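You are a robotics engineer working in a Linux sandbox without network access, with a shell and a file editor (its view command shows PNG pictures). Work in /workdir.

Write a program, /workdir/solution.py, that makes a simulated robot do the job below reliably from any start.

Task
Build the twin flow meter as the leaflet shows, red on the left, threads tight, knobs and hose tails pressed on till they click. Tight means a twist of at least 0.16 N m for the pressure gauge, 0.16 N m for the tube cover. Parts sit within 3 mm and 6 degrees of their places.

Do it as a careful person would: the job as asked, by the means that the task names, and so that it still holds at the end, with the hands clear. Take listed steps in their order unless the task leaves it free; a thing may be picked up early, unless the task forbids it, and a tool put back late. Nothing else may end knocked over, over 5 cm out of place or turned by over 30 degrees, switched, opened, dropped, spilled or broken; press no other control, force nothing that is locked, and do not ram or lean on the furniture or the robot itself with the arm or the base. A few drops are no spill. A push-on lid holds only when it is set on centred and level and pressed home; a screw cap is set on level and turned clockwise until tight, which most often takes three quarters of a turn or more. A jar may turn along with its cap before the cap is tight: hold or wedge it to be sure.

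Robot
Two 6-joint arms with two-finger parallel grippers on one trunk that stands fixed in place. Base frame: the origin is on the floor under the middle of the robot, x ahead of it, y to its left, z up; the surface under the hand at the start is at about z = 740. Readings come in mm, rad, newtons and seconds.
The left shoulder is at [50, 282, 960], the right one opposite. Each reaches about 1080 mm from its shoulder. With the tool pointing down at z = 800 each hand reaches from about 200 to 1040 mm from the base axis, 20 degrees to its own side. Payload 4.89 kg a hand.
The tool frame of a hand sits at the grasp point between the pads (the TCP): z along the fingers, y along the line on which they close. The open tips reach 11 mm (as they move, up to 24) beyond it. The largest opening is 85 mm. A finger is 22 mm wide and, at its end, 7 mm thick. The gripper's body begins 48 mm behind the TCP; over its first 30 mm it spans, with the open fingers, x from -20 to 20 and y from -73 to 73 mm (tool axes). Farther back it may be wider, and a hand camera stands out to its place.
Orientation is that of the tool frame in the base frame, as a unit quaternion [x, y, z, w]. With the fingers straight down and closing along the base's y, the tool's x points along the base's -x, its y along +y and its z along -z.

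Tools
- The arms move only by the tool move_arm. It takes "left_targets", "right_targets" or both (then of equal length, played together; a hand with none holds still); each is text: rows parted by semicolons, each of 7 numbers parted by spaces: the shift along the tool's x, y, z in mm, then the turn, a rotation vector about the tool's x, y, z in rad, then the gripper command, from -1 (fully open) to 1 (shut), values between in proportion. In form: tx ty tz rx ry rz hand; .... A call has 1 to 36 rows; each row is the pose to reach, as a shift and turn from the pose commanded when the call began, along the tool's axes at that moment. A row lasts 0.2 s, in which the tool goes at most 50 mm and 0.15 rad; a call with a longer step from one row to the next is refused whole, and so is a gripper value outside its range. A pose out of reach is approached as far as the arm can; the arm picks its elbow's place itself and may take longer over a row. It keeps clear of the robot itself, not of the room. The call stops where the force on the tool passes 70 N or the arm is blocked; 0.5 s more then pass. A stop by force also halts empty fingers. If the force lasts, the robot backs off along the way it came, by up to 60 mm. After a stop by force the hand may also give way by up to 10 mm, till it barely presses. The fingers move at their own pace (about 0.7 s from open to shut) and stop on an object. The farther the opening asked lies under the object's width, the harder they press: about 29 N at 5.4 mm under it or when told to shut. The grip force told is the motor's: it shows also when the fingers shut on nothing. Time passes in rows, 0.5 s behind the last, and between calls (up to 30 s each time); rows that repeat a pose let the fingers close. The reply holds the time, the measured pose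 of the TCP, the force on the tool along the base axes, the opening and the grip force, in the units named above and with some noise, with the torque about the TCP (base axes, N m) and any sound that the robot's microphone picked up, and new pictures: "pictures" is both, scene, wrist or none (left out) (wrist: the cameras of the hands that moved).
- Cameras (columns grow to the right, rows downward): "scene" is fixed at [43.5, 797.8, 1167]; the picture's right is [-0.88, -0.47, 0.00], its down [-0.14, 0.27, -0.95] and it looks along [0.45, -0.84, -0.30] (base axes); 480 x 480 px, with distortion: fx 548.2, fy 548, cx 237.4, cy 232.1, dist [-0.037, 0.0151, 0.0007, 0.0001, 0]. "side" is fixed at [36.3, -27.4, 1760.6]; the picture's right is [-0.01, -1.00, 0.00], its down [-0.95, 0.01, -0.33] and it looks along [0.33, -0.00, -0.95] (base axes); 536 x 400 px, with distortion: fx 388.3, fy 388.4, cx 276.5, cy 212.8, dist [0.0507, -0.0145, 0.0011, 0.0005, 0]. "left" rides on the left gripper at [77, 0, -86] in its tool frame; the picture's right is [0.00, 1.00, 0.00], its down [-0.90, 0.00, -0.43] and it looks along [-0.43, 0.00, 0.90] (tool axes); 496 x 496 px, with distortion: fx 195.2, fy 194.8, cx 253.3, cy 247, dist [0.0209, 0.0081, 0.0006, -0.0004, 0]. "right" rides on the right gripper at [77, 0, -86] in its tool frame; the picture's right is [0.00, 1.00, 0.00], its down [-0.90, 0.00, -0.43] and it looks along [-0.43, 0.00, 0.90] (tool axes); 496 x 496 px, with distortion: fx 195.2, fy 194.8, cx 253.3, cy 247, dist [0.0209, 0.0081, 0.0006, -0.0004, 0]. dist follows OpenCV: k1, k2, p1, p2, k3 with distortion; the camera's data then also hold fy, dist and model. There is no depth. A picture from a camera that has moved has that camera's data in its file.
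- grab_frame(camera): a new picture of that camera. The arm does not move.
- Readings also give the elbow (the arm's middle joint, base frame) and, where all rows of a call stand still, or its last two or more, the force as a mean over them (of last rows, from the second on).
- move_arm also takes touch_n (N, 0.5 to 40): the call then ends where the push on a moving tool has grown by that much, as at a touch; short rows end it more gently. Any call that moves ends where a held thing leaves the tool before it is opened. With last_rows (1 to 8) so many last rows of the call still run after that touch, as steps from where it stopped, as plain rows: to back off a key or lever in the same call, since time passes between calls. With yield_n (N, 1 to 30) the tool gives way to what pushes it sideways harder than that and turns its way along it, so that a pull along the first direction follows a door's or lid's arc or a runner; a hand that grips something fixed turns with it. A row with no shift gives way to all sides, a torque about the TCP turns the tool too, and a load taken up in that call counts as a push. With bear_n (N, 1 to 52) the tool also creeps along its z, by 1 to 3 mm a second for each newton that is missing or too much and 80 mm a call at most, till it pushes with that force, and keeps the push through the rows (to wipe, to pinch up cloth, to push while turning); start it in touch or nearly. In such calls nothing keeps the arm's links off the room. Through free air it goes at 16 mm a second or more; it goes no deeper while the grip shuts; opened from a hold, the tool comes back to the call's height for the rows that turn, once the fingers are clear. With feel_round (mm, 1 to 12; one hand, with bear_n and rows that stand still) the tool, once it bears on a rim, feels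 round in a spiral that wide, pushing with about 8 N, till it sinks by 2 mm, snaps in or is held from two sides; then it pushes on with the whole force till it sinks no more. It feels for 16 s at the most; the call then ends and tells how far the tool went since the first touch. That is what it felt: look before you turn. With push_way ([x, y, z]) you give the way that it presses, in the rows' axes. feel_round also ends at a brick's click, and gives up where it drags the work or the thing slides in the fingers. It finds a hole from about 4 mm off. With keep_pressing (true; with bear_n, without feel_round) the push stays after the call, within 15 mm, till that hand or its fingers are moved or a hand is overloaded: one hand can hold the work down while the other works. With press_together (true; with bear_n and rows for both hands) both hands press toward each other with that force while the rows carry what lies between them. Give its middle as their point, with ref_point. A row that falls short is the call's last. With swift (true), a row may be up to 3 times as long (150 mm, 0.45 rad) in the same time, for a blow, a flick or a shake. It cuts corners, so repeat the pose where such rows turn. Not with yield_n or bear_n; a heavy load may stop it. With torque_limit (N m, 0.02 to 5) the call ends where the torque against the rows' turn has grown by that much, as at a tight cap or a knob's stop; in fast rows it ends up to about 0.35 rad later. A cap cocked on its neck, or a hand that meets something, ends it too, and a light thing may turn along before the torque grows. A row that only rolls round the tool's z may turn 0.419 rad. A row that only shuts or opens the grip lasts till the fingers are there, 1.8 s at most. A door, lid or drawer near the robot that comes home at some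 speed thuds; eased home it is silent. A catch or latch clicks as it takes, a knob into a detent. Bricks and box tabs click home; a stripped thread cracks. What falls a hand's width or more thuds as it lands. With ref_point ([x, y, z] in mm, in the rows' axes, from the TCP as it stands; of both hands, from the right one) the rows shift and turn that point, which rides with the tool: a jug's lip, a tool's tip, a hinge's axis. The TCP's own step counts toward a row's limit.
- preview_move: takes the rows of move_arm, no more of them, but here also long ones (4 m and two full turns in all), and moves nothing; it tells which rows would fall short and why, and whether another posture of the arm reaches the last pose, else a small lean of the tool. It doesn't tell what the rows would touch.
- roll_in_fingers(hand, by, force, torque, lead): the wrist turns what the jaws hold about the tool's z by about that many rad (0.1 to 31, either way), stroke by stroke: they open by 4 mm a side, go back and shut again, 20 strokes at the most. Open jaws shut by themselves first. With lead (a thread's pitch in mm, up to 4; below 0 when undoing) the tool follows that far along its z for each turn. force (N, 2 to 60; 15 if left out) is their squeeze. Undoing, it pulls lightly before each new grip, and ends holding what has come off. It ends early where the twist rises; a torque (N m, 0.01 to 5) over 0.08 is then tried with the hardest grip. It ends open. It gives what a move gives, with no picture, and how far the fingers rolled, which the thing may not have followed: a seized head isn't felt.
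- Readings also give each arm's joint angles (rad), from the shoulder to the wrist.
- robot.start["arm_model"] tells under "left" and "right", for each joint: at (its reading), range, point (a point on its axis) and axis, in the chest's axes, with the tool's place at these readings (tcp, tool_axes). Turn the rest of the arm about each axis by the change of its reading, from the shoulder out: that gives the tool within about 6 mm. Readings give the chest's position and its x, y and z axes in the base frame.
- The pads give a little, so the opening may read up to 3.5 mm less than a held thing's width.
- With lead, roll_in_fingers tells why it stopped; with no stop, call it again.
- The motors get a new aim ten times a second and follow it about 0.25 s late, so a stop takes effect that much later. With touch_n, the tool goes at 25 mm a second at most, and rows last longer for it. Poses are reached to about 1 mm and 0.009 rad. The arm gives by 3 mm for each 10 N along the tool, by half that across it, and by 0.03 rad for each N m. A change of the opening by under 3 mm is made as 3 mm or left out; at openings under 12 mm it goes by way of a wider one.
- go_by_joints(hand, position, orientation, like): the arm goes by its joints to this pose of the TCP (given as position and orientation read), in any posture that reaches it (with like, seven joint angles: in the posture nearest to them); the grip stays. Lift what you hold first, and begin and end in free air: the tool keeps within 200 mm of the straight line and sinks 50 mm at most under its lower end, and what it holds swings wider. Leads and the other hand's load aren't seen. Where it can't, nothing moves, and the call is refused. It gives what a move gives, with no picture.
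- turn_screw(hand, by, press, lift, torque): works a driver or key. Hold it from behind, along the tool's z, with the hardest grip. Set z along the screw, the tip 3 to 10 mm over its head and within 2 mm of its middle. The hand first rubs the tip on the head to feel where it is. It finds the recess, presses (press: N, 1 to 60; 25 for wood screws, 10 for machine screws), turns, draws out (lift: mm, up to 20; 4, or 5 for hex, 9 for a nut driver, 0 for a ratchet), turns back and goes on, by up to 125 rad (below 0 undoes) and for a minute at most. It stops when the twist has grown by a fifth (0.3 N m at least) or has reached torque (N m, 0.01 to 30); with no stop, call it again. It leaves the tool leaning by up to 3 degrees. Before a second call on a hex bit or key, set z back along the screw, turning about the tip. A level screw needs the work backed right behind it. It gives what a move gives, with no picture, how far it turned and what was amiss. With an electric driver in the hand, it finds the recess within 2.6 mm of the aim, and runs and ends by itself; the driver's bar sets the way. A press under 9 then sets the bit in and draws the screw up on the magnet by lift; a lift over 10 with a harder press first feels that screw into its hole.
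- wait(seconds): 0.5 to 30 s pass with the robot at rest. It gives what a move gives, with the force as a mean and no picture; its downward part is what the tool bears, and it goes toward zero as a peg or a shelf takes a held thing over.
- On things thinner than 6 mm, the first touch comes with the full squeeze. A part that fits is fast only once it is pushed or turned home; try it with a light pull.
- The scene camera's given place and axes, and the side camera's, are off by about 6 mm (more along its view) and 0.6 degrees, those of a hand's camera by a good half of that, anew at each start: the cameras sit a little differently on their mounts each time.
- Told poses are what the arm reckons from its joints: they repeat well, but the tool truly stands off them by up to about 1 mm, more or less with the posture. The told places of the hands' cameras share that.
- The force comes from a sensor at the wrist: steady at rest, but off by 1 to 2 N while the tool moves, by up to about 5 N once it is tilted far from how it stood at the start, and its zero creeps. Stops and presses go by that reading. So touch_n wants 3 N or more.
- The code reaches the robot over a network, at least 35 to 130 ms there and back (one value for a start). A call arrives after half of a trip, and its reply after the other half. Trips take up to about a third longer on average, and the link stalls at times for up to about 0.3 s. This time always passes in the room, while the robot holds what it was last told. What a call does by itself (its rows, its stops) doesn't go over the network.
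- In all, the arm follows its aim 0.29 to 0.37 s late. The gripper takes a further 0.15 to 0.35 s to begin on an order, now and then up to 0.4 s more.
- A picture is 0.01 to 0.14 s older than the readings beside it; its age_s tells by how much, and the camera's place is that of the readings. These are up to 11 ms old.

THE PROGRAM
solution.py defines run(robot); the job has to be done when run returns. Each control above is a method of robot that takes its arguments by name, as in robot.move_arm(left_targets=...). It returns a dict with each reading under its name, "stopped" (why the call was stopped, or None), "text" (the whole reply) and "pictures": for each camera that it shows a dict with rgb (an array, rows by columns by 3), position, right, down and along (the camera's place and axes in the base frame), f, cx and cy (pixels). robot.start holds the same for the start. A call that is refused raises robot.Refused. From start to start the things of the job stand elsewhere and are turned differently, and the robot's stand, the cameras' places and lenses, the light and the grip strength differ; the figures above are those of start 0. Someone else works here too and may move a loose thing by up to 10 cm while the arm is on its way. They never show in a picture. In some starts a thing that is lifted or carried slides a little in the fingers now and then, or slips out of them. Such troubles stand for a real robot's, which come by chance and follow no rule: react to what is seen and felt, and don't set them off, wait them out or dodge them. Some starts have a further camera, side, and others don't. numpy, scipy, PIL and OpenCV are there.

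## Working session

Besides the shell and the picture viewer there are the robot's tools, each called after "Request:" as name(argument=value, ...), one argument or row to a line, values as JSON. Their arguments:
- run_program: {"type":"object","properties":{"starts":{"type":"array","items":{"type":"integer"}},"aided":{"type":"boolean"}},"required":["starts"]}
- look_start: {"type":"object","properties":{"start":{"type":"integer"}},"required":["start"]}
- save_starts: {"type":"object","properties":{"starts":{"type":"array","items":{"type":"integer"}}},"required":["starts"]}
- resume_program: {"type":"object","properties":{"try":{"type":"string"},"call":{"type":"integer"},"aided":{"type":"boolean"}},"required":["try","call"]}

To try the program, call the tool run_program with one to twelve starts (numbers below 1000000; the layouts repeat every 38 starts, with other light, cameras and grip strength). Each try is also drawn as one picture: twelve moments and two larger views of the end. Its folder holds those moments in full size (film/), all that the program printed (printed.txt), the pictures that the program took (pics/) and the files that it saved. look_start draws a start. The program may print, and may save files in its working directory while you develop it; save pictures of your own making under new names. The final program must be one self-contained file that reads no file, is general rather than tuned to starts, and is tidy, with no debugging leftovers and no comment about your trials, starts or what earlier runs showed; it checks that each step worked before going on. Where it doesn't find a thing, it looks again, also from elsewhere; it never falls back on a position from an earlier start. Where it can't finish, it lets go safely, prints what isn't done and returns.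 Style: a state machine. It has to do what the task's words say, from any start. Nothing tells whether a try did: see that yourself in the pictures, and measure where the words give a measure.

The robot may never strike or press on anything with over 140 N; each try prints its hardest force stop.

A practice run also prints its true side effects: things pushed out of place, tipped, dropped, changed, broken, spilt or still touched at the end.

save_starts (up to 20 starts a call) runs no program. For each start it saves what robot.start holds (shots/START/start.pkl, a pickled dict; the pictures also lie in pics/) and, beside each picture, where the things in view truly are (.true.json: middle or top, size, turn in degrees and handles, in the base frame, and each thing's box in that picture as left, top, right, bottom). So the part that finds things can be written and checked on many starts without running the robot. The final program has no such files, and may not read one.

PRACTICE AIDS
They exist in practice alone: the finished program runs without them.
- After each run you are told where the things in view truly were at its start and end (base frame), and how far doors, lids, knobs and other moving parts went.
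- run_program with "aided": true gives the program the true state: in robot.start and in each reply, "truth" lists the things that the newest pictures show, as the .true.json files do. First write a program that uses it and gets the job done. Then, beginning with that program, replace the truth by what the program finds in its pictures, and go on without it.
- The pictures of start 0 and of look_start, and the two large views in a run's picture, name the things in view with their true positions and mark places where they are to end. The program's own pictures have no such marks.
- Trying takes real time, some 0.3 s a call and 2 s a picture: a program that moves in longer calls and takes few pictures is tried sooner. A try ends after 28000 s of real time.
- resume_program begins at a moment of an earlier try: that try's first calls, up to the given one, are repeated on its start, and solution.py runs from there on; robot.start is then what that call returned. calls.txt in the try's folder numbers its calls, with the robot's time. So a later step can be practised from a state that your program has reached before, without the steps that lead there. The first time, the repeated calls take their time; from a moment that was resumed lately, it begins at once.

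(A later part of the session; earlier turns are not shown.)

```bash
cd /workdir; cat src/g_grasps.py src/b_kit.py
```

```text
# --------------------------------------------------------------------------
# Choosing grasps and placements
# --------------------------------------------------------------------------

MOST_TILT = 47.0
GRAZE = 1.5
OTHER_ARM_POSTS = np.array([[60.0, 420.0], [50.0, 282.0]])


class Purpose(Enum):
    SEAT = auto()
    PASS_ON = auto()
    MOVE = auto()


class Grasp(NamedTuple):
    cost: float
    pose: Pose
    width: float         # of the part between the pads
    gap: float           # opening on the way in
    standoff: float      # length of the straight way in
    purpose: Purpose
    part: Part = None


def variants(cost, tips, axes, width, standoff, purpose):
    """One way to hold a part, with the camera to either side and with a wide or a narrow opening."""
    place = tips - axes[:, 2] * tip_length(width)
    return [Grasp(cost + extra + 5 * (purpose is Purpose.PASS_ON and side > 0), Pose(place, axes * [side, side, 1]),
                  width, width + play, standoff, purpose)
            for side in (1, -1) for play, extra in ((10, 0), (6, 4))]


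def side_depths(kind):
    """How far the tips may go past the axis of a lying part, each with its cost."""
    deepest = min(kind.radius - 2, kind.radius / 2 + 0.6)
    return [(deepest, 0), (0.65 * deepest, 6)]


def flank_grasps(kind, pitch):
    """Ways to hold a part by its flanks, in its own frame, with the tool at so many degrees to its axis."""
    z = -turn(LEFT * math.radians(pitch)) @ UP
    axes = np.column_stack([np.cross(LEFT, z), LEFT, z])
    balance = kind.marker_height if kind is TAIL else kind.length / 2
    ways = []
    if pitch <= kind.most_lean:
        middle = (kind.end_grip + kind.length) / 2
        ways += [(0.4 * pitch + 1.5 * less + abs(aside),
                  UP * middle + z * (middle - kind.end_grip - less) + axes[:, 0] * aside, Purpose.SEAT)
                 for less in (0, 1.5, 3) for aside in ((0, 4, -4) if kind.radius < 15 else (0,))]
    if pitch == 90:
        ways += [(15 + 2 * rank + extra, UP * height + z * depth, Purpose.PASS_ON)
                 for rank, height in enumerate(kind.side_grips) for depth, extra in side_depths(kind)]
    if pitch >= 40:
        corner = PAD_HALF_WIDTH * np.sign(90 - pitch) * axes[:, 0]
        ways += [(45 + extra, UP * (balance + shift) - AHEAD * depth - corner, Purpose.MOVE)
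                 for shift in np.arange(-4, 4.5) * (1 + kind.length / 20) for depth, extra in side_depths(kind)]
    heights, surface = np.arange(0.5, kind.length), Part(kind, np.zeros(3), UP).points()
    for cost, tips, purpose in ways:
        x, _, beyond = Pose(tips, axes).to_local(np.outer(heights, UP)).T
        radii = kind.radii(heights) * (abs(x) < PAD_HALF_WIDTH) * (beyond < 0)
        touched = heights[radii > max(radii.max() - 2, 0)]
        if len(touched) >= 5:
            if purpose is Purpose.MOVE:
                cost += 0.5 * abs(touched.mean() - balance) + max(10 - len(touched), 0)
            standoff = 22 + min(max((tips - surface) @ z), 2 * kind.radius)
            yield from variants(cost, tips, axes, 2 * radii.max(), standoff, purpose)


def end_grasps(kind):
    """Ways to hold a short part by its two ends, in its own frame."""
    for aside in (0, 3, -3, 6, -6) if kind.length < 60 else ():
        tips = UP * kind.length / 2 - AHEAD * side_depths(kind)[0][0] + LEFT * aside
        yield from variants(60 + abs(aside), tips, frame(-AHEAD, LEFT), kind.length, 22 + 2 * kind.radius, Purpose.MOVE)


@cache
def local_grasps(kind):
    """All ways to hold a part in its own frame, in groups of one direction of approach."""
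    groups = [flank_grasps(kind, pitch) for pitch in (0, 10, 20, 30, 40, 50, 60, 75, 90, 105, 120, 135, 150)]
    return [group for group in map(list, groups + [end_grasps(kind)]) if group]


def gap_grasps(bench, part):
    """Ways to hold a small part that lies in a gap between the mats, with both fingers in that gap."""
    x, y, z = bench.mat.to_local(part.points()).T
    if part.kind.radius < 10 and np.ptp(x) < 60 and z.mean() < 2 and abs(abs(y.mean()) - GAP_MIDDLE) < 10:
        tips = bench.mat.to_base(((x.min() + x.max()) / 2, math.copysign(GAP_MIDDLE, y.mean()), max(z.mean() - 4, -8)))
        for grasp in variants(30, tips, frame(-UP, bench.mat.axes[:, 1]), np.ptp(x), 35, Purpose.MOVE):
            yield grasp._replace(part=part)


def grasps(part):
    """All ways to hold a part with the tool not too far from upright, in the base frame."""
    senses = [part, part.flipped()] if part.kind.symmetric else [part]
    for sense, degrees in itertools.product(senses, range(0, 360, 15)):
        own = Pose(sense.foot, upright_frame(sense.axis) @ turn(UP * math.radians(degrees)))
        for group in local_grasps(part.kind):
            tilt = degrees_between(own.axes @ group[0].pose.axes[:, 2], -UP)
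            for grasp in group if tilt <= MOST_TILT else ():
                yield grasp._replace(cost=grasp.cost + 0.15 * tilt + 0.002 * tilt ** 2, part=sense,
                                     pose=Pose(own.to_base(grasp.pose.place), own.axes @ grasp.pose.axes))


def cheapest_first(costs, surcharge):
    """Yields indices and totals in the order of cost plus surcharge, working out as few surcharges as it can."""
    queue = [(cost, index, False) for index, cost in enumerate(costs) if cost < math.inf]
    heapq.heapify(queue)
    while queue:
        cost, index, final = heapq.heappop(queue)
        if final:
            yield index, cost
        elif (extra := surcharge(index)) < math.inf:
            heapq.heappush(queue, (cost + extra, index, True))


def closeness(room):
    """A cost that grows as the room shrinks: a graze is a last resort, and a clash is out of the question."""
    room = np.maximum(room, -GRAZE)
    return np.select([room > 0.5, room > -GRAZE], [40 * np.exp(-room / 1.2) + 6 * np.exp(-room / 6), 150], math.inf)


def crowding(solids, points):
    """For sets of points, the cost of their closeness to the solids."""
    return closeness([solid(points).min(-1) for solid in solids]).sum(0)


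def poking(prongs, pose, *gaps):
    """The cost of the prongs' closeness to a hand at these openings."""
    return closeness(min(hand_distance(pose, gap, prongs).min() for gap in gaps))


def arm_strain(hand, pose):
    """A cost for turning to a pose and for nearing the arm's limits; without bound beyond them."""
    outliers = np.vstack([pose.to_base([(90, 0, -100), (0, 0, -100)]), hand.wrist_points(pose)])
    room = norm((outliers * -hand.mirror * [-1, 1, -1])[:, None, :2] - OTHER_ARM_POSTS).min()
    if room < 105 or not hand.reaches(pose):
        return math.inf
    roll = hand.roll(pose)
    return abs(roll - hand.roll(hand.pose)) + 8 * max(abs(roll) - 2.3, 0) + 0.3 * max(140 - room, 0)


def ranked_grasps(bench, hand, part):
    """Yields the grasps of a part that are free for a hand, the best first, with their full costs."""
    options = [*grasps(part), *gap_grasps(bench, part)]
    solids, prongs = bench.solids(part.middle), bench.without(part).prongs()
    tips = np.array([grasp.pose.to_base(tip_points(round(grasp.gap))) for grasp in options])
    at_tips = crowding(bench.solids(part.middle, 40 + part.kind.length / 2), tips)

    def surcharge(index):
        grasp = options[index]
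        strain = max(arm_strain(hand, grasp.pose.backed(distance)) for distance in (0, grasp.standoff))
        if strain == math.inf:
            return strain
        points = grasp.pose.to_base(hand_points(round(grasp.gap)))
        sweep = np.vstack([points - grasp.pose.axes[:, 2] * distance for distance in (0, 3, 15, grasp.standoff)])
        if (room := crowding(solids, sweep)) < math.inf:
            room = max(room, poking(prongs, grasp.pose, grasp.width, grasp.gap))
        return strain + max(room - at_tips[index], 0) + 5 * math.sqrt(bench.intrusion(points))

    for index, cost in cheapest_first([grasp.cost for grasp in options] + at_tips, surcharge):
        yield options[index]._replace(cost=cost)


def peering_poses(bench, hand, point):
    """Yields free poses that bring the camera close over a point, the closest first."""
    solids, prongs, poses = bench.solids(point), bench.prongs(), []
    for degrees, tilt in itertools.product(range(0, 360, 30), (0.3, 0)):
        axes = downward(degrees) @ turn(-LEFT * tilt)
        place = point - axes @ CAMERA_PLACE
        poses += [Pose(np.array([*place[:2], point[2] + height + tip_length(0)]), axes) for height in (12, 30, 50)]

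    def surcharge(index):
        lower = poses[index].shifted(-5 * UP)
        points = lower.to_base(hand_points(0))
        return (arm_strain(hand, lower) + 4 * max(crowding(solids, points), poking(prongs, lower, 0))
                + 50 * bench.intrusion(points + 5 * UP))

    heights = [pose.to_base(CAMERA_PLACE)[2] - point[2] for pose in poses]
    for index, cost in cheapest_first(heights, surcharge):
        if cost < 200:
            yield poses[index]


def placement(load, foot, axes):
    """The tool's pose that brings its load to a foot and to axes; their x is toward where the tool then points."""
    toward = UP if abs(load.axis[2]) < 0.9 else AHEAD
    tool = axes @ frame(load.axis, toward).T
    return Pose(foot - tool @ load.foot, tool)


def ranked_placements(bench, hand, targets):
    """Yields the tool's poses for targets of cost, foot and axes that are free for a hand, the best first."""
    prongs, gap = bench.prongs(), round(hand.width + 10)

    def surcharge(index):
        pose = placement(hand.load, *targets[index][1:]).shifted(3 * UP)
        strain = arm_strain(hand, pose)
        if strain == math.inf:
            return strain
        return strain + max(crowding(bench.solids(pose.place), pose.to_base(hand_points(gap))), poking(prongs, pose, gap))

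    for index, _ in cheapest_first([cost for cost, _, _ in targets], surcharge):
        yield placement(hand.load, *targets[index][1:])


def free_spots(bench, hand, origin):
    """Targets for standing or laying the load on the blue mat, or just above it if the fingers reach lower.

    Those cost least that have room around them, a short way from where the load came from and toward the back.
    """
    kind, targets = hand.load.kind, []
    places = bench.mat.to_base(lattice(np.arange(-100, 101, 10), np.arange(-185, 186, 10), [0]).reshape(-1, 3))
    solids = [solid for solid in bench.solids(bench.mat.place, 400) if solid(places + UP * 3).max() > 25]
    for degrees, lying in itertools.product(range(0, 360, 30), (False, True)):
        axes = frame(heading(degrees), -UP) if lying else frame(UP, heading(degrees))
        foot = lying * (UP * kind.radius - axes[:, 2] * kind.length / 2)
        pose = placement(hand.load, foot, axes)
        if degrees_between(pose.axes[:, 2], -UP) < MOST_TILT + 15:
            fall = max(-pose.to_base(hand_points(round(hand.width)))[:, 2].min(), 0)
            feet = places + foot + UP * fall
            spine = feet[:, None] + np.outer(np.linspace(3, kind.length - 3, 5), axes[:, 2])
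            room = np.min([solid(spine).min(1) for solid in solids], axis=0) - kind.radius
            margin = (np.array([125, 205]) - abs(bench.mat.to_local(spine)[..., :2])).min((1, 2))
            costs = (1.5 * np.maximum(35 - room, 0) + 1.5 * np.maximum(35 - margin, 0) + 25 * lying + 10 * fall
                     + np.interp(norm(places - origin), (0, 110, 400), (22, 0, 25))
                     + 0.2 * np.maximum(-20 - bench.mat.to_local(places)[:, 0], 0))
            targets += [(cost, foot, axes) for cost, foot in zip(costs[room > 5], feet[room > 5])]
    return targets


# --------------------------------------------------------------------------
# The kit: shapes of the parts and of the block
# --------------------------------------------------------------------------

class Piece(NamedTuple):
    """A round section of a part, from low to high along its axis, with the roundings of its two rims."""
    low: float
    high: float
    radius: float
    colour: str
    roundings: tuple = (0.5, 0.5)


@dataclass(eq=False)
class Kind:
    """A sort of part. Heights run along its axis from the end that goes down."""
    name: str
    pieces: list
    marker_index: int        # of the piece by whose colour it is spotted
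    least_quality: float     # how like the pictures it must be to count as found
    end_grip: float          # height of the finger tips when it is held from its top
    side_grips: tuple        # heights of the pads' middle when it is held from the side to be passed on
    most_lean: float         # degrees by which it may lean and still be taken from its top
    sunk: float = 0          # height up to which its holder hides it
    symmetric: bool = False  # whether either end may go down

    def __post_init__(self):
        self.length = max(piece.high for piece in self.pieces)
        self.widest = max(self.pieces, key=lambda piece: piece.radius)
        self.radius = self.widest.radius
        self.marker = self.pieces[self.marker_index]
        self.marker_height = (self.marker.low + self.marker.high) / 2
        rows = [row for piece in self.pieces for row in self.outline_rows(piece)]
        self.template = np.array([numbers for numbers, _ in rows], np.float32).T
        colours = np.array([colour for _, colour in rows])
        self.colours = tuple((name, colours == name) for name in np.unique(colours))

    def outline_rows(self, piece):
        """Rows of height, radius, rounding, end, spread and flare; see silhouette()."""
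        span = piece.high - piece.low
        heights = np.linspace(piece.low + 3, piece.high - 3, min(round(span / 4), 9))
        rows = [(height, piece.radius, 0, 0, 0, side) for height in heights for side in (-1, 1)]
        for end, height, rounding in zip((-1, 1), piece[:2], piece.roundings):
            if any(other.low < height + end * 0.1 < other.high and other.radius > piece.radius - 1.5
                   and other.colour != "clear" and span > 1 for other in self.pieces):
                continue
            rim = (height - end * rounding, piece.radius, rounding, end)
            rows += [(*rim, math.tan(angle), 0) for angle in np.linspace(-1, 1, 3 + int(piece.radius / 3))]
            rows += [(*rim, 2 * side, side) for side in (-1, 1)]
        return [(row, piece.colour) for row in rows]

    def radii(self, heights):
        return np.max([np.where((piece.low <= heights) & (heights <= piece.high), piece.radius, 0)
                       for piece in self.pieces], axis=0)


def knob(colour):
    return Kind(colour + " knob", [Piece(0, 18, 13.3, colour, (1.5, 1.5))], 0, 0.45, 5, (-4.5,), 40)


def flow_float(colour):
    return Kind(colour + " float", [Piece(0, 18, 5.1, colour, (2.5, 2.5))], 0, 0.3, 9, (-3.5,), 15, symmetric=True)


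RED_KNOB, GREEN_KNOB = knob("red"), knob("green")
RED_FLOAT, GREEN_FLOAT = flow_float("red"), flow_float("green")
FILTER = Kind("filter", [Piece(0, 18, 5.3, "bronze", (2.5, 0.3))], 0, 0.4, 9, (-3.5,), 15)
TAIL = Kind("hose tail", [Piece(0, 14.5, 4.9, "brass", (1.5, 0)), Piece(14.5, 24.5, 8.7, "brass"),
                          Piece(24.5, 46, 3.8, "brass")], 1, 0.4, 28, (14, 10, 18, 21), 20, 14)
GAUGE = Kind("gauge", [Piece(0, 10, 5.7, "brass"), Piece(10, 20, 8.7, "brass"), Piece(20, 41.7, 25, "dark"),
                       Piece(41.7, 42, 23.5, "white", (0, 0))], 3, 0.35, 23, (5, 4), 50)
TUBE = Kind("flow tube", [Piece(0, 22, 9, "white"), Piece(22, 85, 9, "clear")], 0, 0.4, 62, (30, 15, 45), 15, 16)
COVER = Kind("tube cover", [Piece(0, 15, 19.5, "dark", (1, 1)), Piece(15, 103, 18, "clear", (0, 9))],
             0, 0.2, 75, (45, 30, 58), 15)


@dataclass(eq=False)
class Part:
    """A part at its foot and axis: in the base frame, or in the tool frame while it is held."""
    kind: Kind
    foot: np.ndarray
    axis: np.ndarray
    quality: float = 1.0
    seen_in: tuple = ()      # the views that show it where it is

    def at(self, height):
        return self.foot + np.multiply.outer(height, self.axis)

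    @property
    def middle(self):
        return self.at(self.kind.length / 2)

    @property
    def lean(self):
        return degrees_between(self.axis, UP)

    def flipped(self):
        return Part(self.kind, self.at(self.kind.length), -self.axis, self.quality)

    def turn_round(self):
        self.foot, self.axis = self.at(self.kind.length), -self.axis

    def held_in(self, pose):
        return Part(self.kind, pose.to_local(self.foot), self.axis @ pose.axes, self.quality)

    def carried_to(self, pose):
        return Part(self.kind, pose.to_base(self.foot), pose.axes @ self.axis, self.quality)

    def distance(self, points):
        return np.min([cylinder_distance(points, self.at(piece.low), self.axis, piece.high - piece.low, piece.radius)
                       for piece in self.kind.pieces], axis=0)

    def points(self):
        """Points on its surface."""
        heights = np.linspace(0, self.kind.length, 2 + round(self.kind.length / 6))
        ring = circle(8) @ upright_frame(self.axis).T
        return (self.at(heights)[:, None] + self.kind.radii(heights)[:, None, None] * ring).reshape(-1, 3)

    def extent(self):
        """Heights of its lowest and highest point."""
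        rims = [self.at(height)[2] + side * piece.radius * norm(self.axis[:2])
                for piece in self.kind.pieces for height in piece[:2] for side in (-1, 1)]
        return min(rims), max(rims)


# The block's frame has its origin in the middle of its top, x toward the inlet and y to the left.
BLOCK_HEIGHT, MAT_HEIGHT = 36.0, 10.0
FLAT_SPOT = (-29.0, 0.0)
BLOCK_BOXES = [((-47.5, -105, -36), (47.5, 105, 0)), ((47.5, -9, -28), (68, 9, -8))]
FITTINGS = [(20, 0, 30, 11)] + [(x, side * y, height, radius) for side in (1, -1) for x, y, height, radius in
                                ((24, 66, 12, 14), (-28, 88, 16.5, 9.5), (-28, 45, 8, 10), (-28, 45, 21, 3.5))]


class Fastening(Enum):
    PRESS = auto()
    SCREW = auto()
    STAND = auto()
    DROP = auto()


class Step(NamedTuple):
    """Where a part goes on the block. The heights are those of its foot above the block's top."""
    kind: Kind
    x: float
    y: float
    approach: float      # where it is brought to, clear of everything
    rim: float           # where it rests if it misses its way in
    entered: float       # where a light push brings it, or where it is let go to drop in
    home: float
    fastening: Fastening

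    def __str__(self):
        return {1: "left ", 0: "", -1: "right "}[np.sign(self.y)] + self.kind.name

    def part(self, height):
        return Part(self.kind, np.array([self.x, self.y, height], float), UP)


STEPS = [
    Step(RED_KNOB, -28, 45, 31, 21, 13, 8, Fastening.PRESS),
    Step(GREEN_KNOB, -28, -45, 31, 21, 13, 8, Fastening.PRESS),
    Step(TAIL, -28, 88, 27, 16.5, 7, 2, Fastening.PRESS),
    Step(TAIL, -28, -88, 27, 16.5, 7, 2, Fastening.PRESS),
    Step(FILTER, 20, 0, 40, 30, 22.5, 0, Fastening.DROP),
    Step(GAUGE, 20, 0, 40, 30, 24, 20, Fastening.SCREW),
    Step(TUBE, 24, 66, 22, 12, 0, 0, Fastening.STAND),
    Step(TUBE, 24, -66, 22, 12, 0, 0, Fastening.STAND),
    Step(RED_FLOAT, 24, 66, 95, 85, 77.5, 22, Fastening.DROP),
    Step(GREEN_FLOAT, 24, -66, 95, 85, 77.5, 22, Fastening.DROP),
    Step(COVER, 24, 66, 97, 12, 4.5, 0.5, Fastening.SCREW),
    Step(COVER, 24, -66, 97, 12, 4.5, 0.5, Fastening.SCREW),
]


def block_distance(block, points):
    local = block.to_local(points)
    boxes = [box_distance(local, low, high) for low, high in BLOCK_BOXES]
    posts = [cylinder_distance(local, np.array([x, y, 0]), UP, height, radius) for x, y, height, radius in FITTINGS]
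    return np.min(boxes + posts, axis=0)
```

```bash
cd /workdir; cat src/e_parts.py src/f_bench.py
```

```text
# --------------------------------------------------------------------------
# Finding the parts
# --------------------------------------------------------------------------

# Clear plastic draws what is behind it toward a grey; in judging that, brightness counts less than colour.
CLEAR_TINT = np.float32([125, 135, 138])
SUBDUED = np.float32(np.eye(3) - 0.6 / 3)


def silhouette(kind, foot, axis, eye):
    """Outline points of one or many poses of a part, their outward normals, and how much of each is seen.

    A point lies on a flank (end 0, flare to either side) or on the rounded rim at the low or high end
    (end -1 or 1), where the spread places it along the rim and a flare turns it into the corner.
    """
    height, radius, rounding, end, spread, flare = kind.template
    along = np.sum((eye - foot) * axis, -1, keepdims=True)
    toward = eye - foot - along * axis
    off_axis = np.maximum(norm(toward), 1)[..., None]
    basis = np.stack([axis, toward / off_axis, np.cross(axis, toward / off_axis)], -2)
    rise = along - height
    reach = np.hypot(rise, off_axis)
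    sideways = spread * abs(rise) / reach + flare
    perspective = (abs(flare) * radius / np.maximum(off_axis, radius))
    normals = unit(np.stack([end * off_axis / reach, perspective - end * rise / reach, sideways], -1))
    points = unit(normals * np.float32([0, 1, 1])) * (radius - rounding)[:, None] + normals * rounding[:, None]
    points[..., 0] += height
    low, high, widest = kind.widest[:3]
    exit_height = height + (np.sqrt(np.maximum(widest ** 2 - points[..., 2] ** 2, 0)) - points[..., 1]) * rise / off_axis
    behind = (radius < widest) & (np.maximum(height, exit_height) > low + 0.5) & (np.minimum(height, exit_height) < high - 0.5)
    behind |= (off_axis < radius) & (end * rise <= 0)
    behind |= (height < kind.sunk) & (axis[..., 2:] > 0.95)
    lengths = np.where(end == 0, off_axis / reach, np.hypot(1, spread * rise / reach) / np.hypot(1, spread))
    return foot[..., None, :] + points @ basis, normals @ basis, ~behind * lengths


def part_outline(part, view):
    points, normals, seen = silhouette(part.kind, part.foot, part.axis, view.place)
    return Outline(points, normals, seen * view.shows(points), part.kind.colours)


def likeness(kind, feet, axes, views, margin):
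    """For many poses: the evidence along their outlines, and its mean from 0 to 1.

    An outline is borne out where the right colour lies just inside of it and another just outside.
    """
    totals, counts = np.zeros((2, len(kind.colours), len(feet)))
    for view in views:
        points, normals, seen = silhouette(kind, np.float32(feet), np.float32(axes), np.float32(view.place))
        step = np.float32(margin * norm(feet[0] - view.place) / view.focal[0])
        inner = view.project(points - normals * np.minimum(step, 0.7 * kind.template[1])[:, None])
        outer = view.project(points + normals * step)
        seen = seen * sample(view.unhidden, outer, cv2.INTER_NEAREST)
        around = sample(view.image, outer)
        change = sample(view.image, inner) - around
        for index, (name, which) in enumerate(kind.colours):
            if name == "clear":
                veil, shift = (CLEAR_TINT - around[:, which]) @ SUBDUED, change[:, which] @ SUBDUED
                along = np.sum(shift * unit(veil), -1)
                stray = norm(shift - np.clip(along, 0, 0.7 * norm(veil))[..., None] * unit(veil))
                fit = np.clip(along / (2 + 0.2 * norm(veil)), 0, 1) / (1 + (stray / 15) ** 2)
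            else:
                inside, outside = (view.colour(name, pixels[:, which]) for pixels in (inner, outer))
                fit = inside * np.minimum(norm(change[:, which]) / 45, 1) * (1 - 0.6 * outside)
            totals[index] += np.sum(fit * seen[:, which], 1)
            counts[index] += seen[:, which].sum(1)
    shares = {name: share for (name, _), share in zip(kind.colours, totals / (counts + 3))}
    telling = np.where(axes[:, 2] > 0.3, shares[kind.marker.colour], shares[kind.widest.colour])
    quality = np.sqrt(totals.sum(0) / (counts.sum(0) + 3) * telling)
    return (quality - 0.2) * counts.sum(0) ** 0.3, quality


def nearest_views(views, point, count):
    return sorted((view for view in views if view.shows(point)), key=lambda view: norm(view.place - point))[:count]


RESTING_AXES = np.vstack([[UP] * 4, circle(30), unit(circle(12) + 1.4 * UP)])


def search_pose(kind, spot, views, floor):
    """Finds the pose most like the pictures, with the marker piece near a spot and the lowest point on the floor.

    Each axis starts a line of ever finer guesses, and the worse lines are dropped on the way.
    The floor is a range of heights.
    """
    random = np.random.default_rng(0)
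    marker = kind.marker_height
    axes = np.vstack([RESTING_AXES] + [-UP] * 4 * (kind is GAUGE))
    rims = np.array([(height - marker, piece.radius) for piece in kind.pieces for height in piece[:2]])
    spots = np.resize(spot, axes.shape)
    for lines, scale in ((24, 1), (14, 0.8), (8, 0.6), (5, 0.45), (4, 0.35), (3, 0.25), (2, 0.17), (1, 0.1)):
        count = len(axes)
        jitter = random.normal(0, 1, (2, count, 1 + 200 // (count + 2), 3))
        jitter[:, :, 0] = 0
        spots = (spots[:, None] + 4 * scale * jitter[0]).reshape(-1, 3)
        axes = unit(axes[:, None] + min(scale, 0.4) * 8 / kind.length * jitter[1]).reshape(-1, 3)
        under = np.min(np.column_stack([axes[:, 2], -norm(axes[:, :2])]) @ rims.T, 1)
        spots[:, 2] = np.clip(spots[:, 2] + under, *floor) - under
        evidence, quality = likeness(kind, spots - marker * axes, axes, views, 1.2 + 1.8 * scale)
        unsteady = np.clip(5 * np.minimum(abs(axes[:, 2]), norm(axes[:, :2])) - 1, 0, 1)
        evidence *= 1 - np.where((axes[:, 2] > 0) & (kind.most_lean > 30), 0.03, 0.25) * unsteady
        best = evidence.reshape(count, -1).argmax(1) + np.arange(count) * jitter.shape[2]
        best = best[np.argsort(-evidence[best])[:lines]]
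        spots, axes = spots[best], axes[best]
        if quality.max() < 0.3 - 0.12 * scale:
            break
    return Part(kind, spots[0] - marker * axes[0], axes[0], quality[best[0]])


def fit_part(part, views, shift=(3, 3, 3), tilt=(15, 15), reaches=(3, 2, 1.5, 1.5)):
    """Fits a part to edges; it may shift by some mm, and tilt upward and sideways by some hundredths of a rad."""
    ways = upright_frame(part.axis)[:, :2]

    def posed(state):
        axis = unit(part.axis + ways @ state[3:] / 100)
        return Part(part.kind, part.middle + state[:3] - axis * part.kind.length / 2, axis)

    state, _ = fit_edges(views, lambda state, view: part_outline(posed(state), view), np.zeros(5), (*shift, *tilt), reaches)
    fitted = posed(state)
    fitted.quality = quality_of(fitted, views)
    return fitted


def quality_of(part, views):
    return likeness(part.kind, part.foot[None], part.axis[None], views, 1.4)[1][0]


def bore_sign(knob, views):
    """Above zero if the knob's foot shows the dark bore, below zero if it shows a plain face."""
    ring = 7.5 * circle(12) @ upright_frame(knob.axis).T
    middle = knob.foot + np.vstack([0.25 * ring, np.zeros(3)])
    total = 0
    for view in views:
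        facing = unit(knob.foot - view.place) @ knob.axis
        if facing > 0.25 and view.shows(knob.foot):
            inner, outer = (sample(view.image, view.project(points)).max(1) for points in (middle, knob.foot + ring))
            total += (0.8 - np.mean(inner) / np.median(outer)) * (facing * 200 / norm(knob.foot - view.place)) ** 2
    return total


def right_way_up(part, views):
    """Tells a knob's foot from its top, which the outline does not."""
    if part.kind in (RED_KNOB, GREEN_KNOB):
        return max((part, part.flipped()), key=lambda sense: bore_sign(sense, views))
    return part


def sharpness(part, view):
    """How far the corners at a part's top stand out, in a close view from the side."""
    points, normals, _, _ = part_outline(part, view)
    _, _, _, end, _, flare = part.kind.template
    lines = points[:, None] + np.linspace(-2.5, 2, 19)[:, None] * normals[:, None]
    tints = unit(sample(view.image, view.project(lines)) + 10)
    from_inside, from_outside = norm(tints - tints[:, :1]), norm(tints - tints[:, -1:])
    filled = np.mean(from_outside / (from_inside + from_outside + 1e-6), axis=1)
    return filled[(end > 0) & (flare != 0)].mean() - 0.7 * filled[(end > 0) & (flare == 0)].mean()


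def is_seated(step, block, view):
    """Whether a view shows the step's part in its seat."""
    kind = step.kind
    if step.fastening is Fastening.DROP:
        top = block.to_base((step.x, step.y, step.home + kind.length) + lattice((-2, 0, 2), (-2, 0, 2), [0]))
        return view.colour(kind.widest.colour, view.project(top)).mean() > 0.3
    feet = block.to_base([(step.x, step.y, height) for height in np.arange(step.home - 3, step.entered + 4, 0.5)])
    return likeness(kind, feet, np.resize(UP, feet.shape), [view], 1.2)[1].max() > 0.8 * kind.least_quality


def distinct(parts):
    """The parts without those that lie in an earlier one."""
    kept = []
    for part in parts:
        if all(other.distance(part.at(part.kind.marker_height)) > 1 and other.distance(part.middle) > 1 for other in kept):
            kept.append(part)
    return kept


def blobs(grid, share, radius, allowed):
    """The places of a grid where a colour's share forms a blob of that radius, the clearest first."""
    size = 0.6 * radius / norm(grid[1, 0, 0] - grid[0, 0, 0])
    heat = ndimage.gaussian_filter(share, (size, size, 1))
    heat = (heat - 0.7 * ndimage.gaussian_filter(heat, (2 * size, 2 * size, 0))) * allowed
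    flat = heat.max(2)
    while flat.max() > 0.02:
        row, column = map(int, np.unravel_index(flat.argmax(), flat.shape))
        yield grid[row, column, heat[row, column].argmax()]
        cv2.circle(flat, (column, row), round(3 + size), 0, -1)


# --------------------------------------------------------------------------
# The bench
# --------------------------------------------------------------------------

# The bench's frame has its origin in the middle of the blue mat's top, with x away from the robot.
TABLE_BOX = ((-160, -900, -60), (330, 900, -MAT_HEIGHT))
MAT_BOXES = [((-125, low, -MAT_HEIGHT), (125, high, 0)) for low, high in ((-205, 205), (230, 700), (-700, -230))]
GAP_MIDDLE = 217.5
HOLDERS = {kind: [(x, y, 16, radius) for y in ys] for kind, x, ys, radius in (
    (GAUGE, 85, [0], 9), (TAIL, 20, [143, -143], 8.5), (TUBE, 88, [110, -110], 12.5), (COVER, 80, [175, -175], 13))}
HOLDER_POSTS = sum(HOLDERS.values(), [])
LEAFLET_FOOT, LEAFLET_NORMAL = np.array([135.5, 0, -MAT_HEIGHT]), unit(np.array([-265.0, 0, 193]))
TALLEST_NEIGHBOUR = 105.0
PRINT_HEIGHT = 25.0      # up to which a small mark on a mat can seem to rise
ROBOT_PLATE = ((-300, -600, 0), (155, 600, 830))


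def find_mat(views, block):
    """The bench's frame, from the blue mat as the nearest views show it."""
    grid = np.float32(block.place + lattice(np.arange(-250, 350), np.arange(-400, 400), [-BLOCK_HEIGHT])[:, :, 0])
    blue = np.uint8(colour_shares(views, grid, ["blue mat"], 8)["blue mat"] > 0.6)
    contours, _ = cv2.findContours(cv2.morphologyEx(blue, cv2.MORPH_OPEN, np.ones((9, 9))),
                                   cv2.RETR_EXTERNAL, cv2.CHAIN_APPROX_SIMPLE)
    for (column, row), size, degrees in map(cv2.minAreaRect, contours):
        if norm(np.sort(size) - (249, 409)) < 15:
            return Pose(grid[0, 0] + (row, column, 0), turn(-UP * math.radians((degrees + 45) % 90 - 45)))
    raise Trouble("the blue mat is not to be seen")


class Bench:
    """What stands where: block, mats, holders, the neighbours' things, and the loose and the mounted parts."""

    def __init__(self, block, mat):
        self.block, self.mat = block, mat
        self.loose, self.mounted, self.last_seen, self.refuted, self.first_views = [], [], [], [], []
        self.cells = mat.to_base(lattice(np.arange(-123, 124, 3), np.arange(-468, 469, 3), [0])[:, :, 0])
        self.clutter = np.zeros(self.cells.shape[:2], np.float32)

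    def parts(self):
        return self.loose + [part.carried_to(self.block) for part in self.mounted]

    def without(self, part):
        bench = copy.copy(self)
        bench.loose = [other for other in self.loose if other is not part]
        return bench

    def refute(self, part):
        self.loose.remove(part)
        self.refuted.append(part)

    def transit_floor(self):
        """The height above which hands and loads pass over everything."""
        return 20 + max([self.mat.place[2] + TALLEST_NEIGHBOUR] + [part.extent()[1] for part in self.parts()])

    def support(self, points):
        """The height of the table, mat or block under each point."""
        heights = self.mat.place[2] - MAT_HEIGHT
        for pose, boxes in ((self.mat, MAT_BOXES), (self.block, BLOCK_BOXES[:1])):
            local = pose.to_local(points)[..., :2]
            for low, high in boxes:
                heights = np.where(np.all((local > low[:2]) & (local < high[:2]), -1), pose.place[2] + high[2], heights)
        return heights

    def floor_range(self, spot, kind):
        """The heights between which the lowest point of a part at this spot can lie."""
        offsets = np.linspace(-1, 1, 7) * (kind.length / 2 + 3)
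        heights = self.support(spot + lattice(offsets, offsets, [0]))
        heights = heights[heights <= max(spot[2], heights.min())]
        return heights.min() - 1, heights.max() + 5

    def solids(self, near, reach=190):
        """Distance functions of all that comes within reach of a point."""
        def in_frame(pose, distance, *shape):
            return lambda points: distance(pose.to_local(points), *shape)

        solids = [partial(box_distance, low=ROBOT_PLATE[0], high=ROBOT_PLATE[1])]
        solids += [in_frame(self.mat, lambda local: (local - LEAFLET_FOOT) @ LEAFLET_NORMAL)]
        for pose, boxes, posts in ((self.mat, [TABLE_BOX] + MAT_BOXES, HOLDER_POSTS), (self.block, BLOCK_BOXES, FITTINGS)):
            solids += [in_frame(pose, box_distance, *box) for box in boxes]
            solids += [in_frame(pose, cylinder_distance, np.array([x, y, 0]), UP, height, radius)
                       for x, y, height, radius in posts]
        solids += [part.distance for part in self.parts()]
        return [solid for solid in solids if solid(near) < reach]

    def prongs(self):
        """Points on parts, posts and the block's corners, any of which could poke into a flat side of a hand."""
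        rims = [pose.to_base((x, y, height * share) + radius * circle(12)) for share in (0.5, 1)
                for pose, posts in ((self.mat, HOLDER_POSTS), (self.block, FITTINGS)) for x, y, height, radius in posts]
        xs, ys, zs = zip(*BLOCK_BOXES[0])
        corners = self.block.to_base(lattice(xs, ys, np.linspace(*zs, 7)).reshape(-1, 3))
        return np.vstack([corners, *rims, *(part.points() for part in self.parts())])

    def intrusion(self, points):
        """How deep the points dip, all told, into what seems to stand on the neighbouring mats."""
        local = self.mat.to_local(points)
        heights = sample(self.clutter, ((local - self.mat.to_local(self.cells[0, 0])) / 3)[..., 1::-1])
        return np.sum(np.clip(heights - np.maximum(local[..., 2], 0), 0, 15))

    def bare_pixels(self, view):
        """Where a view shows the smooth, plain colour of a neighbouring mat."""
        image = np.log(cv2.GaussianBlur(np.float32(view.image), (0, 0), 1.0) + 15)
        tint = image - image.mean(2, keepdims=True)
        cells = self.cells[::3, ::3]
        pixels = view.project(cells[view.shows(cells)])
        plain = np.zeros(image.shape[:2], bool)
        for name in MATS if len(pixels) else ():
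            examples = sample(tint, pixels)[view.colour(name, pixels) > 0.3]
            if len(examples) > 10:
                plain |= norm(tint - np.median(examples, 0)) < 0.13
        smooth = norm(cv2.morphologyEx(image, cv2.MORPH_GRADIENT, np.ones((3, 3)))) < 0.14
        return np.float32(plain & smooth & (view.image.max(2) > 45))

    def map_clutter(self, views):
        """Estimates heights on the neighbouring mats: a place is free if bare mat is seen through it."""
        beside = abs(self.mat.to_local(self.cells)[..., 1]) > 233
        levels = np.arange(2, TALLEST_NEIGHBOUR, 4)
        grid = np.float32(self.cells[beside][:, None] + np.outer(levels, UP))
        free, weight, count = np.zeros((3, *grid.shape[:2]))
        for view in views:
            eye, pixels = np.float32(view.place), view.project(grid)
            behind = self.mat.to_local(eye + (grid - eye) * (eye[2] - self.mat.place[2]) / (eye - grid)[..., 2:])
            on_mat = (abs(behind[..., 0]) < 122) & (abs(abs(behind[..., 1]) - GAP_MIDDLE) > 16)
            seen = on_mat * sample(view.unhidden, pixels, cv2.INTER_NEAREST) / norm(grid - eye) ** 2
            free += seen * sample(self.bare_pixels(view), pixels)
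            weight += seen
            count += seen > 0
        gain = np.cumsum((0.45 * np.exp(-levels / 60) - free / (weight + 1e-12)) * np.minimum(count / 3, 1) - 0.03, 1)
        heights = np.zeros_like(self.clutter)
        heights[beside] = (levels[gain.argmax(1)] + 2) * (gain.max(1) > 0.3)
        heights = np.where(heights > PRINT_HEIGHT, heights, cv2.morphologyEx(heights, cv2.MORPH_OPEN, np.ones((3, 3))))
        for part in self.loose:
            heights[np.min([part.distance(self.cells + UP * level) for level in (0, 10, 20)], 0) < 9] = 0
        heights = cv2.morphologyEx(heights, cv2.MORPH_CLOSE, np.ones((5, 5)))
        self.clutter = cv2.GaussianBlur(cv2.dilate(heights, np.ones((5, 5))), (0, 0), 1.0)

    def settled(self, part, views):
        """A part that all but stands or lies on something flat is taken to do just that, if the pictures allow."""
        kind, level = part.kind, self.support(part.at(np.linspace(0.2, 0.8, 3) * part.kind.length))
        if standing := abs(part.lean - 90) > 73:
            axis = UP * np.sign(part.axis[2])
        elif abs(part.lean - 90) < 28 and np.ptp(level) == 0:
            axis = unit(part.axis * [1, 1, 0])
        else:
            return part
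        flat = Part(kind, part.middle - axis * kind.length / 2, axis)
        floors = self.support(flat.points() * 0.7 + flat.middle * 0.3)
        drops = np.array([floors.min(), floors.max()]) + self.holder_lift(flat) - flat.extent()[0]
        flat.foot = flat.foot + UP * drops[abs(drops).argmin()]
        flat = fit_part(flat, views, (3, 3, 0.05), (0.05, 0.05 if standing else 15))
        close = norm(flat.middle - part.middle) < 4 and norm(flat.axis - part.axis) * kind.length < 8
        return flat if close or flat.quality > part.quality - 0.1 else part

    def in_holder(self, part):
        place = self.mat.to_local(part.foot)[:2]
        return part.lean < 8 and any(math.dist(place, holder[:2]) < 6 for holder in HOLDERS.get(part.kind, ()))

    def holder_lift(self, part):
        return {GAUGE: 4, TAIL: 2}.get(part.kind, 0) * self.in_holder(part)

    def taken(self, point):
        """Whether the point lies in the block or in a part that is known."""
        return block_distance(self.block, point) < 2 or any(part.distance(point) < 1 for part in self.parts())

    def is_new(self, part):
        """Whether the first survey showed nothing like it there, so that it is no fitting or print."""
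        near = nearest_views(self.first_views, part.middle, 6)
        return len(near) > 1 and fit_part(part, near).quality < 0.6 * part.quality

    def credit(self, part):
        """By how much a sighting passes.

        Parts are often in their holders or where they were last seen, and seldom far off. Only one that
        has fallen comes to lie on the block or against the leaflet.
        """
        x, y, _ = self.mat.to_local(part.middle)
        if not -165 < x < 142 or self.taken(part.middle):
            return -1
        known, doubts = (sum(other.kind is part.kind and norm(other.middle - part.middle) < 10 for other in others)
                         for others in (self.last_seen, self.refuted))
        oddness = (x > 126 or part.extent()[0] > self.block.place[2] - 25) + 0.0012 * max(abs(y) - 215, 0)
        if oddness and self.is_new(part):
            oddness = 0.05
        return part.quality - part.kind.least_quality + 0.15 * (self.in_holder(part) or known) - 0.1 * doubts - oddness

    def sightings(self, kind, spots, views, count):
        """The best parts of a kind at these spots, none twice; it looks on while one is in doubt."""
        credits, kept = {}, []
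        for index, spot in enumerate(spots):
            if index > 14 and sum(credits[part] > 0.17 for part in kept) >= count:
                break
            near = nearest_views(views, spot, 6)
            if len(near) < 2 or self.taken(spot):
                continue
            part = search_pose(kind, spot, near, self.floor_range(spot, kind))
            if part.quality > 0.8 * kind.least_quality:
                part = fit_part(part, near)
                credits[part] = self.credit(part)
                kept = distinct(sorted((part for part in kept + [part] if credits[part] > 0), key=credits.get, reverse=True))
        return kept[:count]

    def find_parts(self, views, wanted):
        """Looks for a part of each wanted kind, the large ones first."""
        grid = self.mat.to_base(lattice(np.arange(-168, 142, 3), np.arange(-399, 400, 3), np.arange(-7, 60, 3)))
        shares = colour_shares(views, grid, {piece.colour for kind in wanted for piece in (kind.marker, kind.widest)}, 4)
        rise = grid[..., 2] - self.support(grid)
        self.last_seen, self.loose = self.loose, []
        for kind in sorted(dict.fromkeys(wanted), key=lambda kind: -kind.radius):
            likely = [self.mat.to_base((x, y, kind.marker_height + 1)) for x, y, _, _ in HOLDERS.get(kind, ())]
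            likely += [part.at(kind.marker_height) for part in self.last_seen if part.kind is kind]
            allowed = (rise > 1) & (rise < kind.marker_height + kind.radius + 15)
            spots = [itertools.islice(blobs(grid, shares[piece.colour], piece.radius, allowed), 150)
                     for piece in dict.fromkeys((kind.marker, kind.widest))]
            self.loose += [self.refined(part, nearest_views(views, part.middle, 6), views)
                           for part in self.sightings(kind, itertools.chain(likely, *spots), views, wanted.count(kind))]
        self.first_views = self.first_views or views

    def refined(self, part, views, seen_in):
        part = right_way_up(self.settled(part, views), views)
        part.seen_in = seen_in
        return part

    def hides(self, part, view):
        """Whether the block or another part stands between a part and the camera."""
        ray = np.linspace(part.middle, view.place, 50)[3:]
        gaps = [other.distance(ray) for other in self.parts() if other is not part]
        return np.min(gaps + [block_distance(self.block, ray)]) < 4

    def look_closer(self, part, fresh):
        """Puts a better fit in place of a loose part, from fresh views of one hand and its earlier ones.

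        Gives None if the fresh views do not bear the part out.
        """
        kind = part.kind
        earlier = [view for view in part.seen_in if view.hand is fresh[0].hand and not self.hides(part, view)]
        fresh = [view for view in fresh if not self.hides(part, view)] or fresh
        views = fresh + nearest_views(earlier, part.middle, 3)
        rival = search_pose(kind, part.at(kind.marker_height), views, self.floor_range(part.middle, kind))
        own, rival = (self.refined(fit_part(guess, views), views, part.seen_in) for guess in (part, rival))
        best = rival if rival.quality > own.quality + 0.06 else own
        if min(quality_of(best, fresh) / 0.8, quality_of(best, fresh[-1:]) / 0.4) < kind.least_quality:
            return None
        self.loose[self.loose.index(part)] = best
        return best
```

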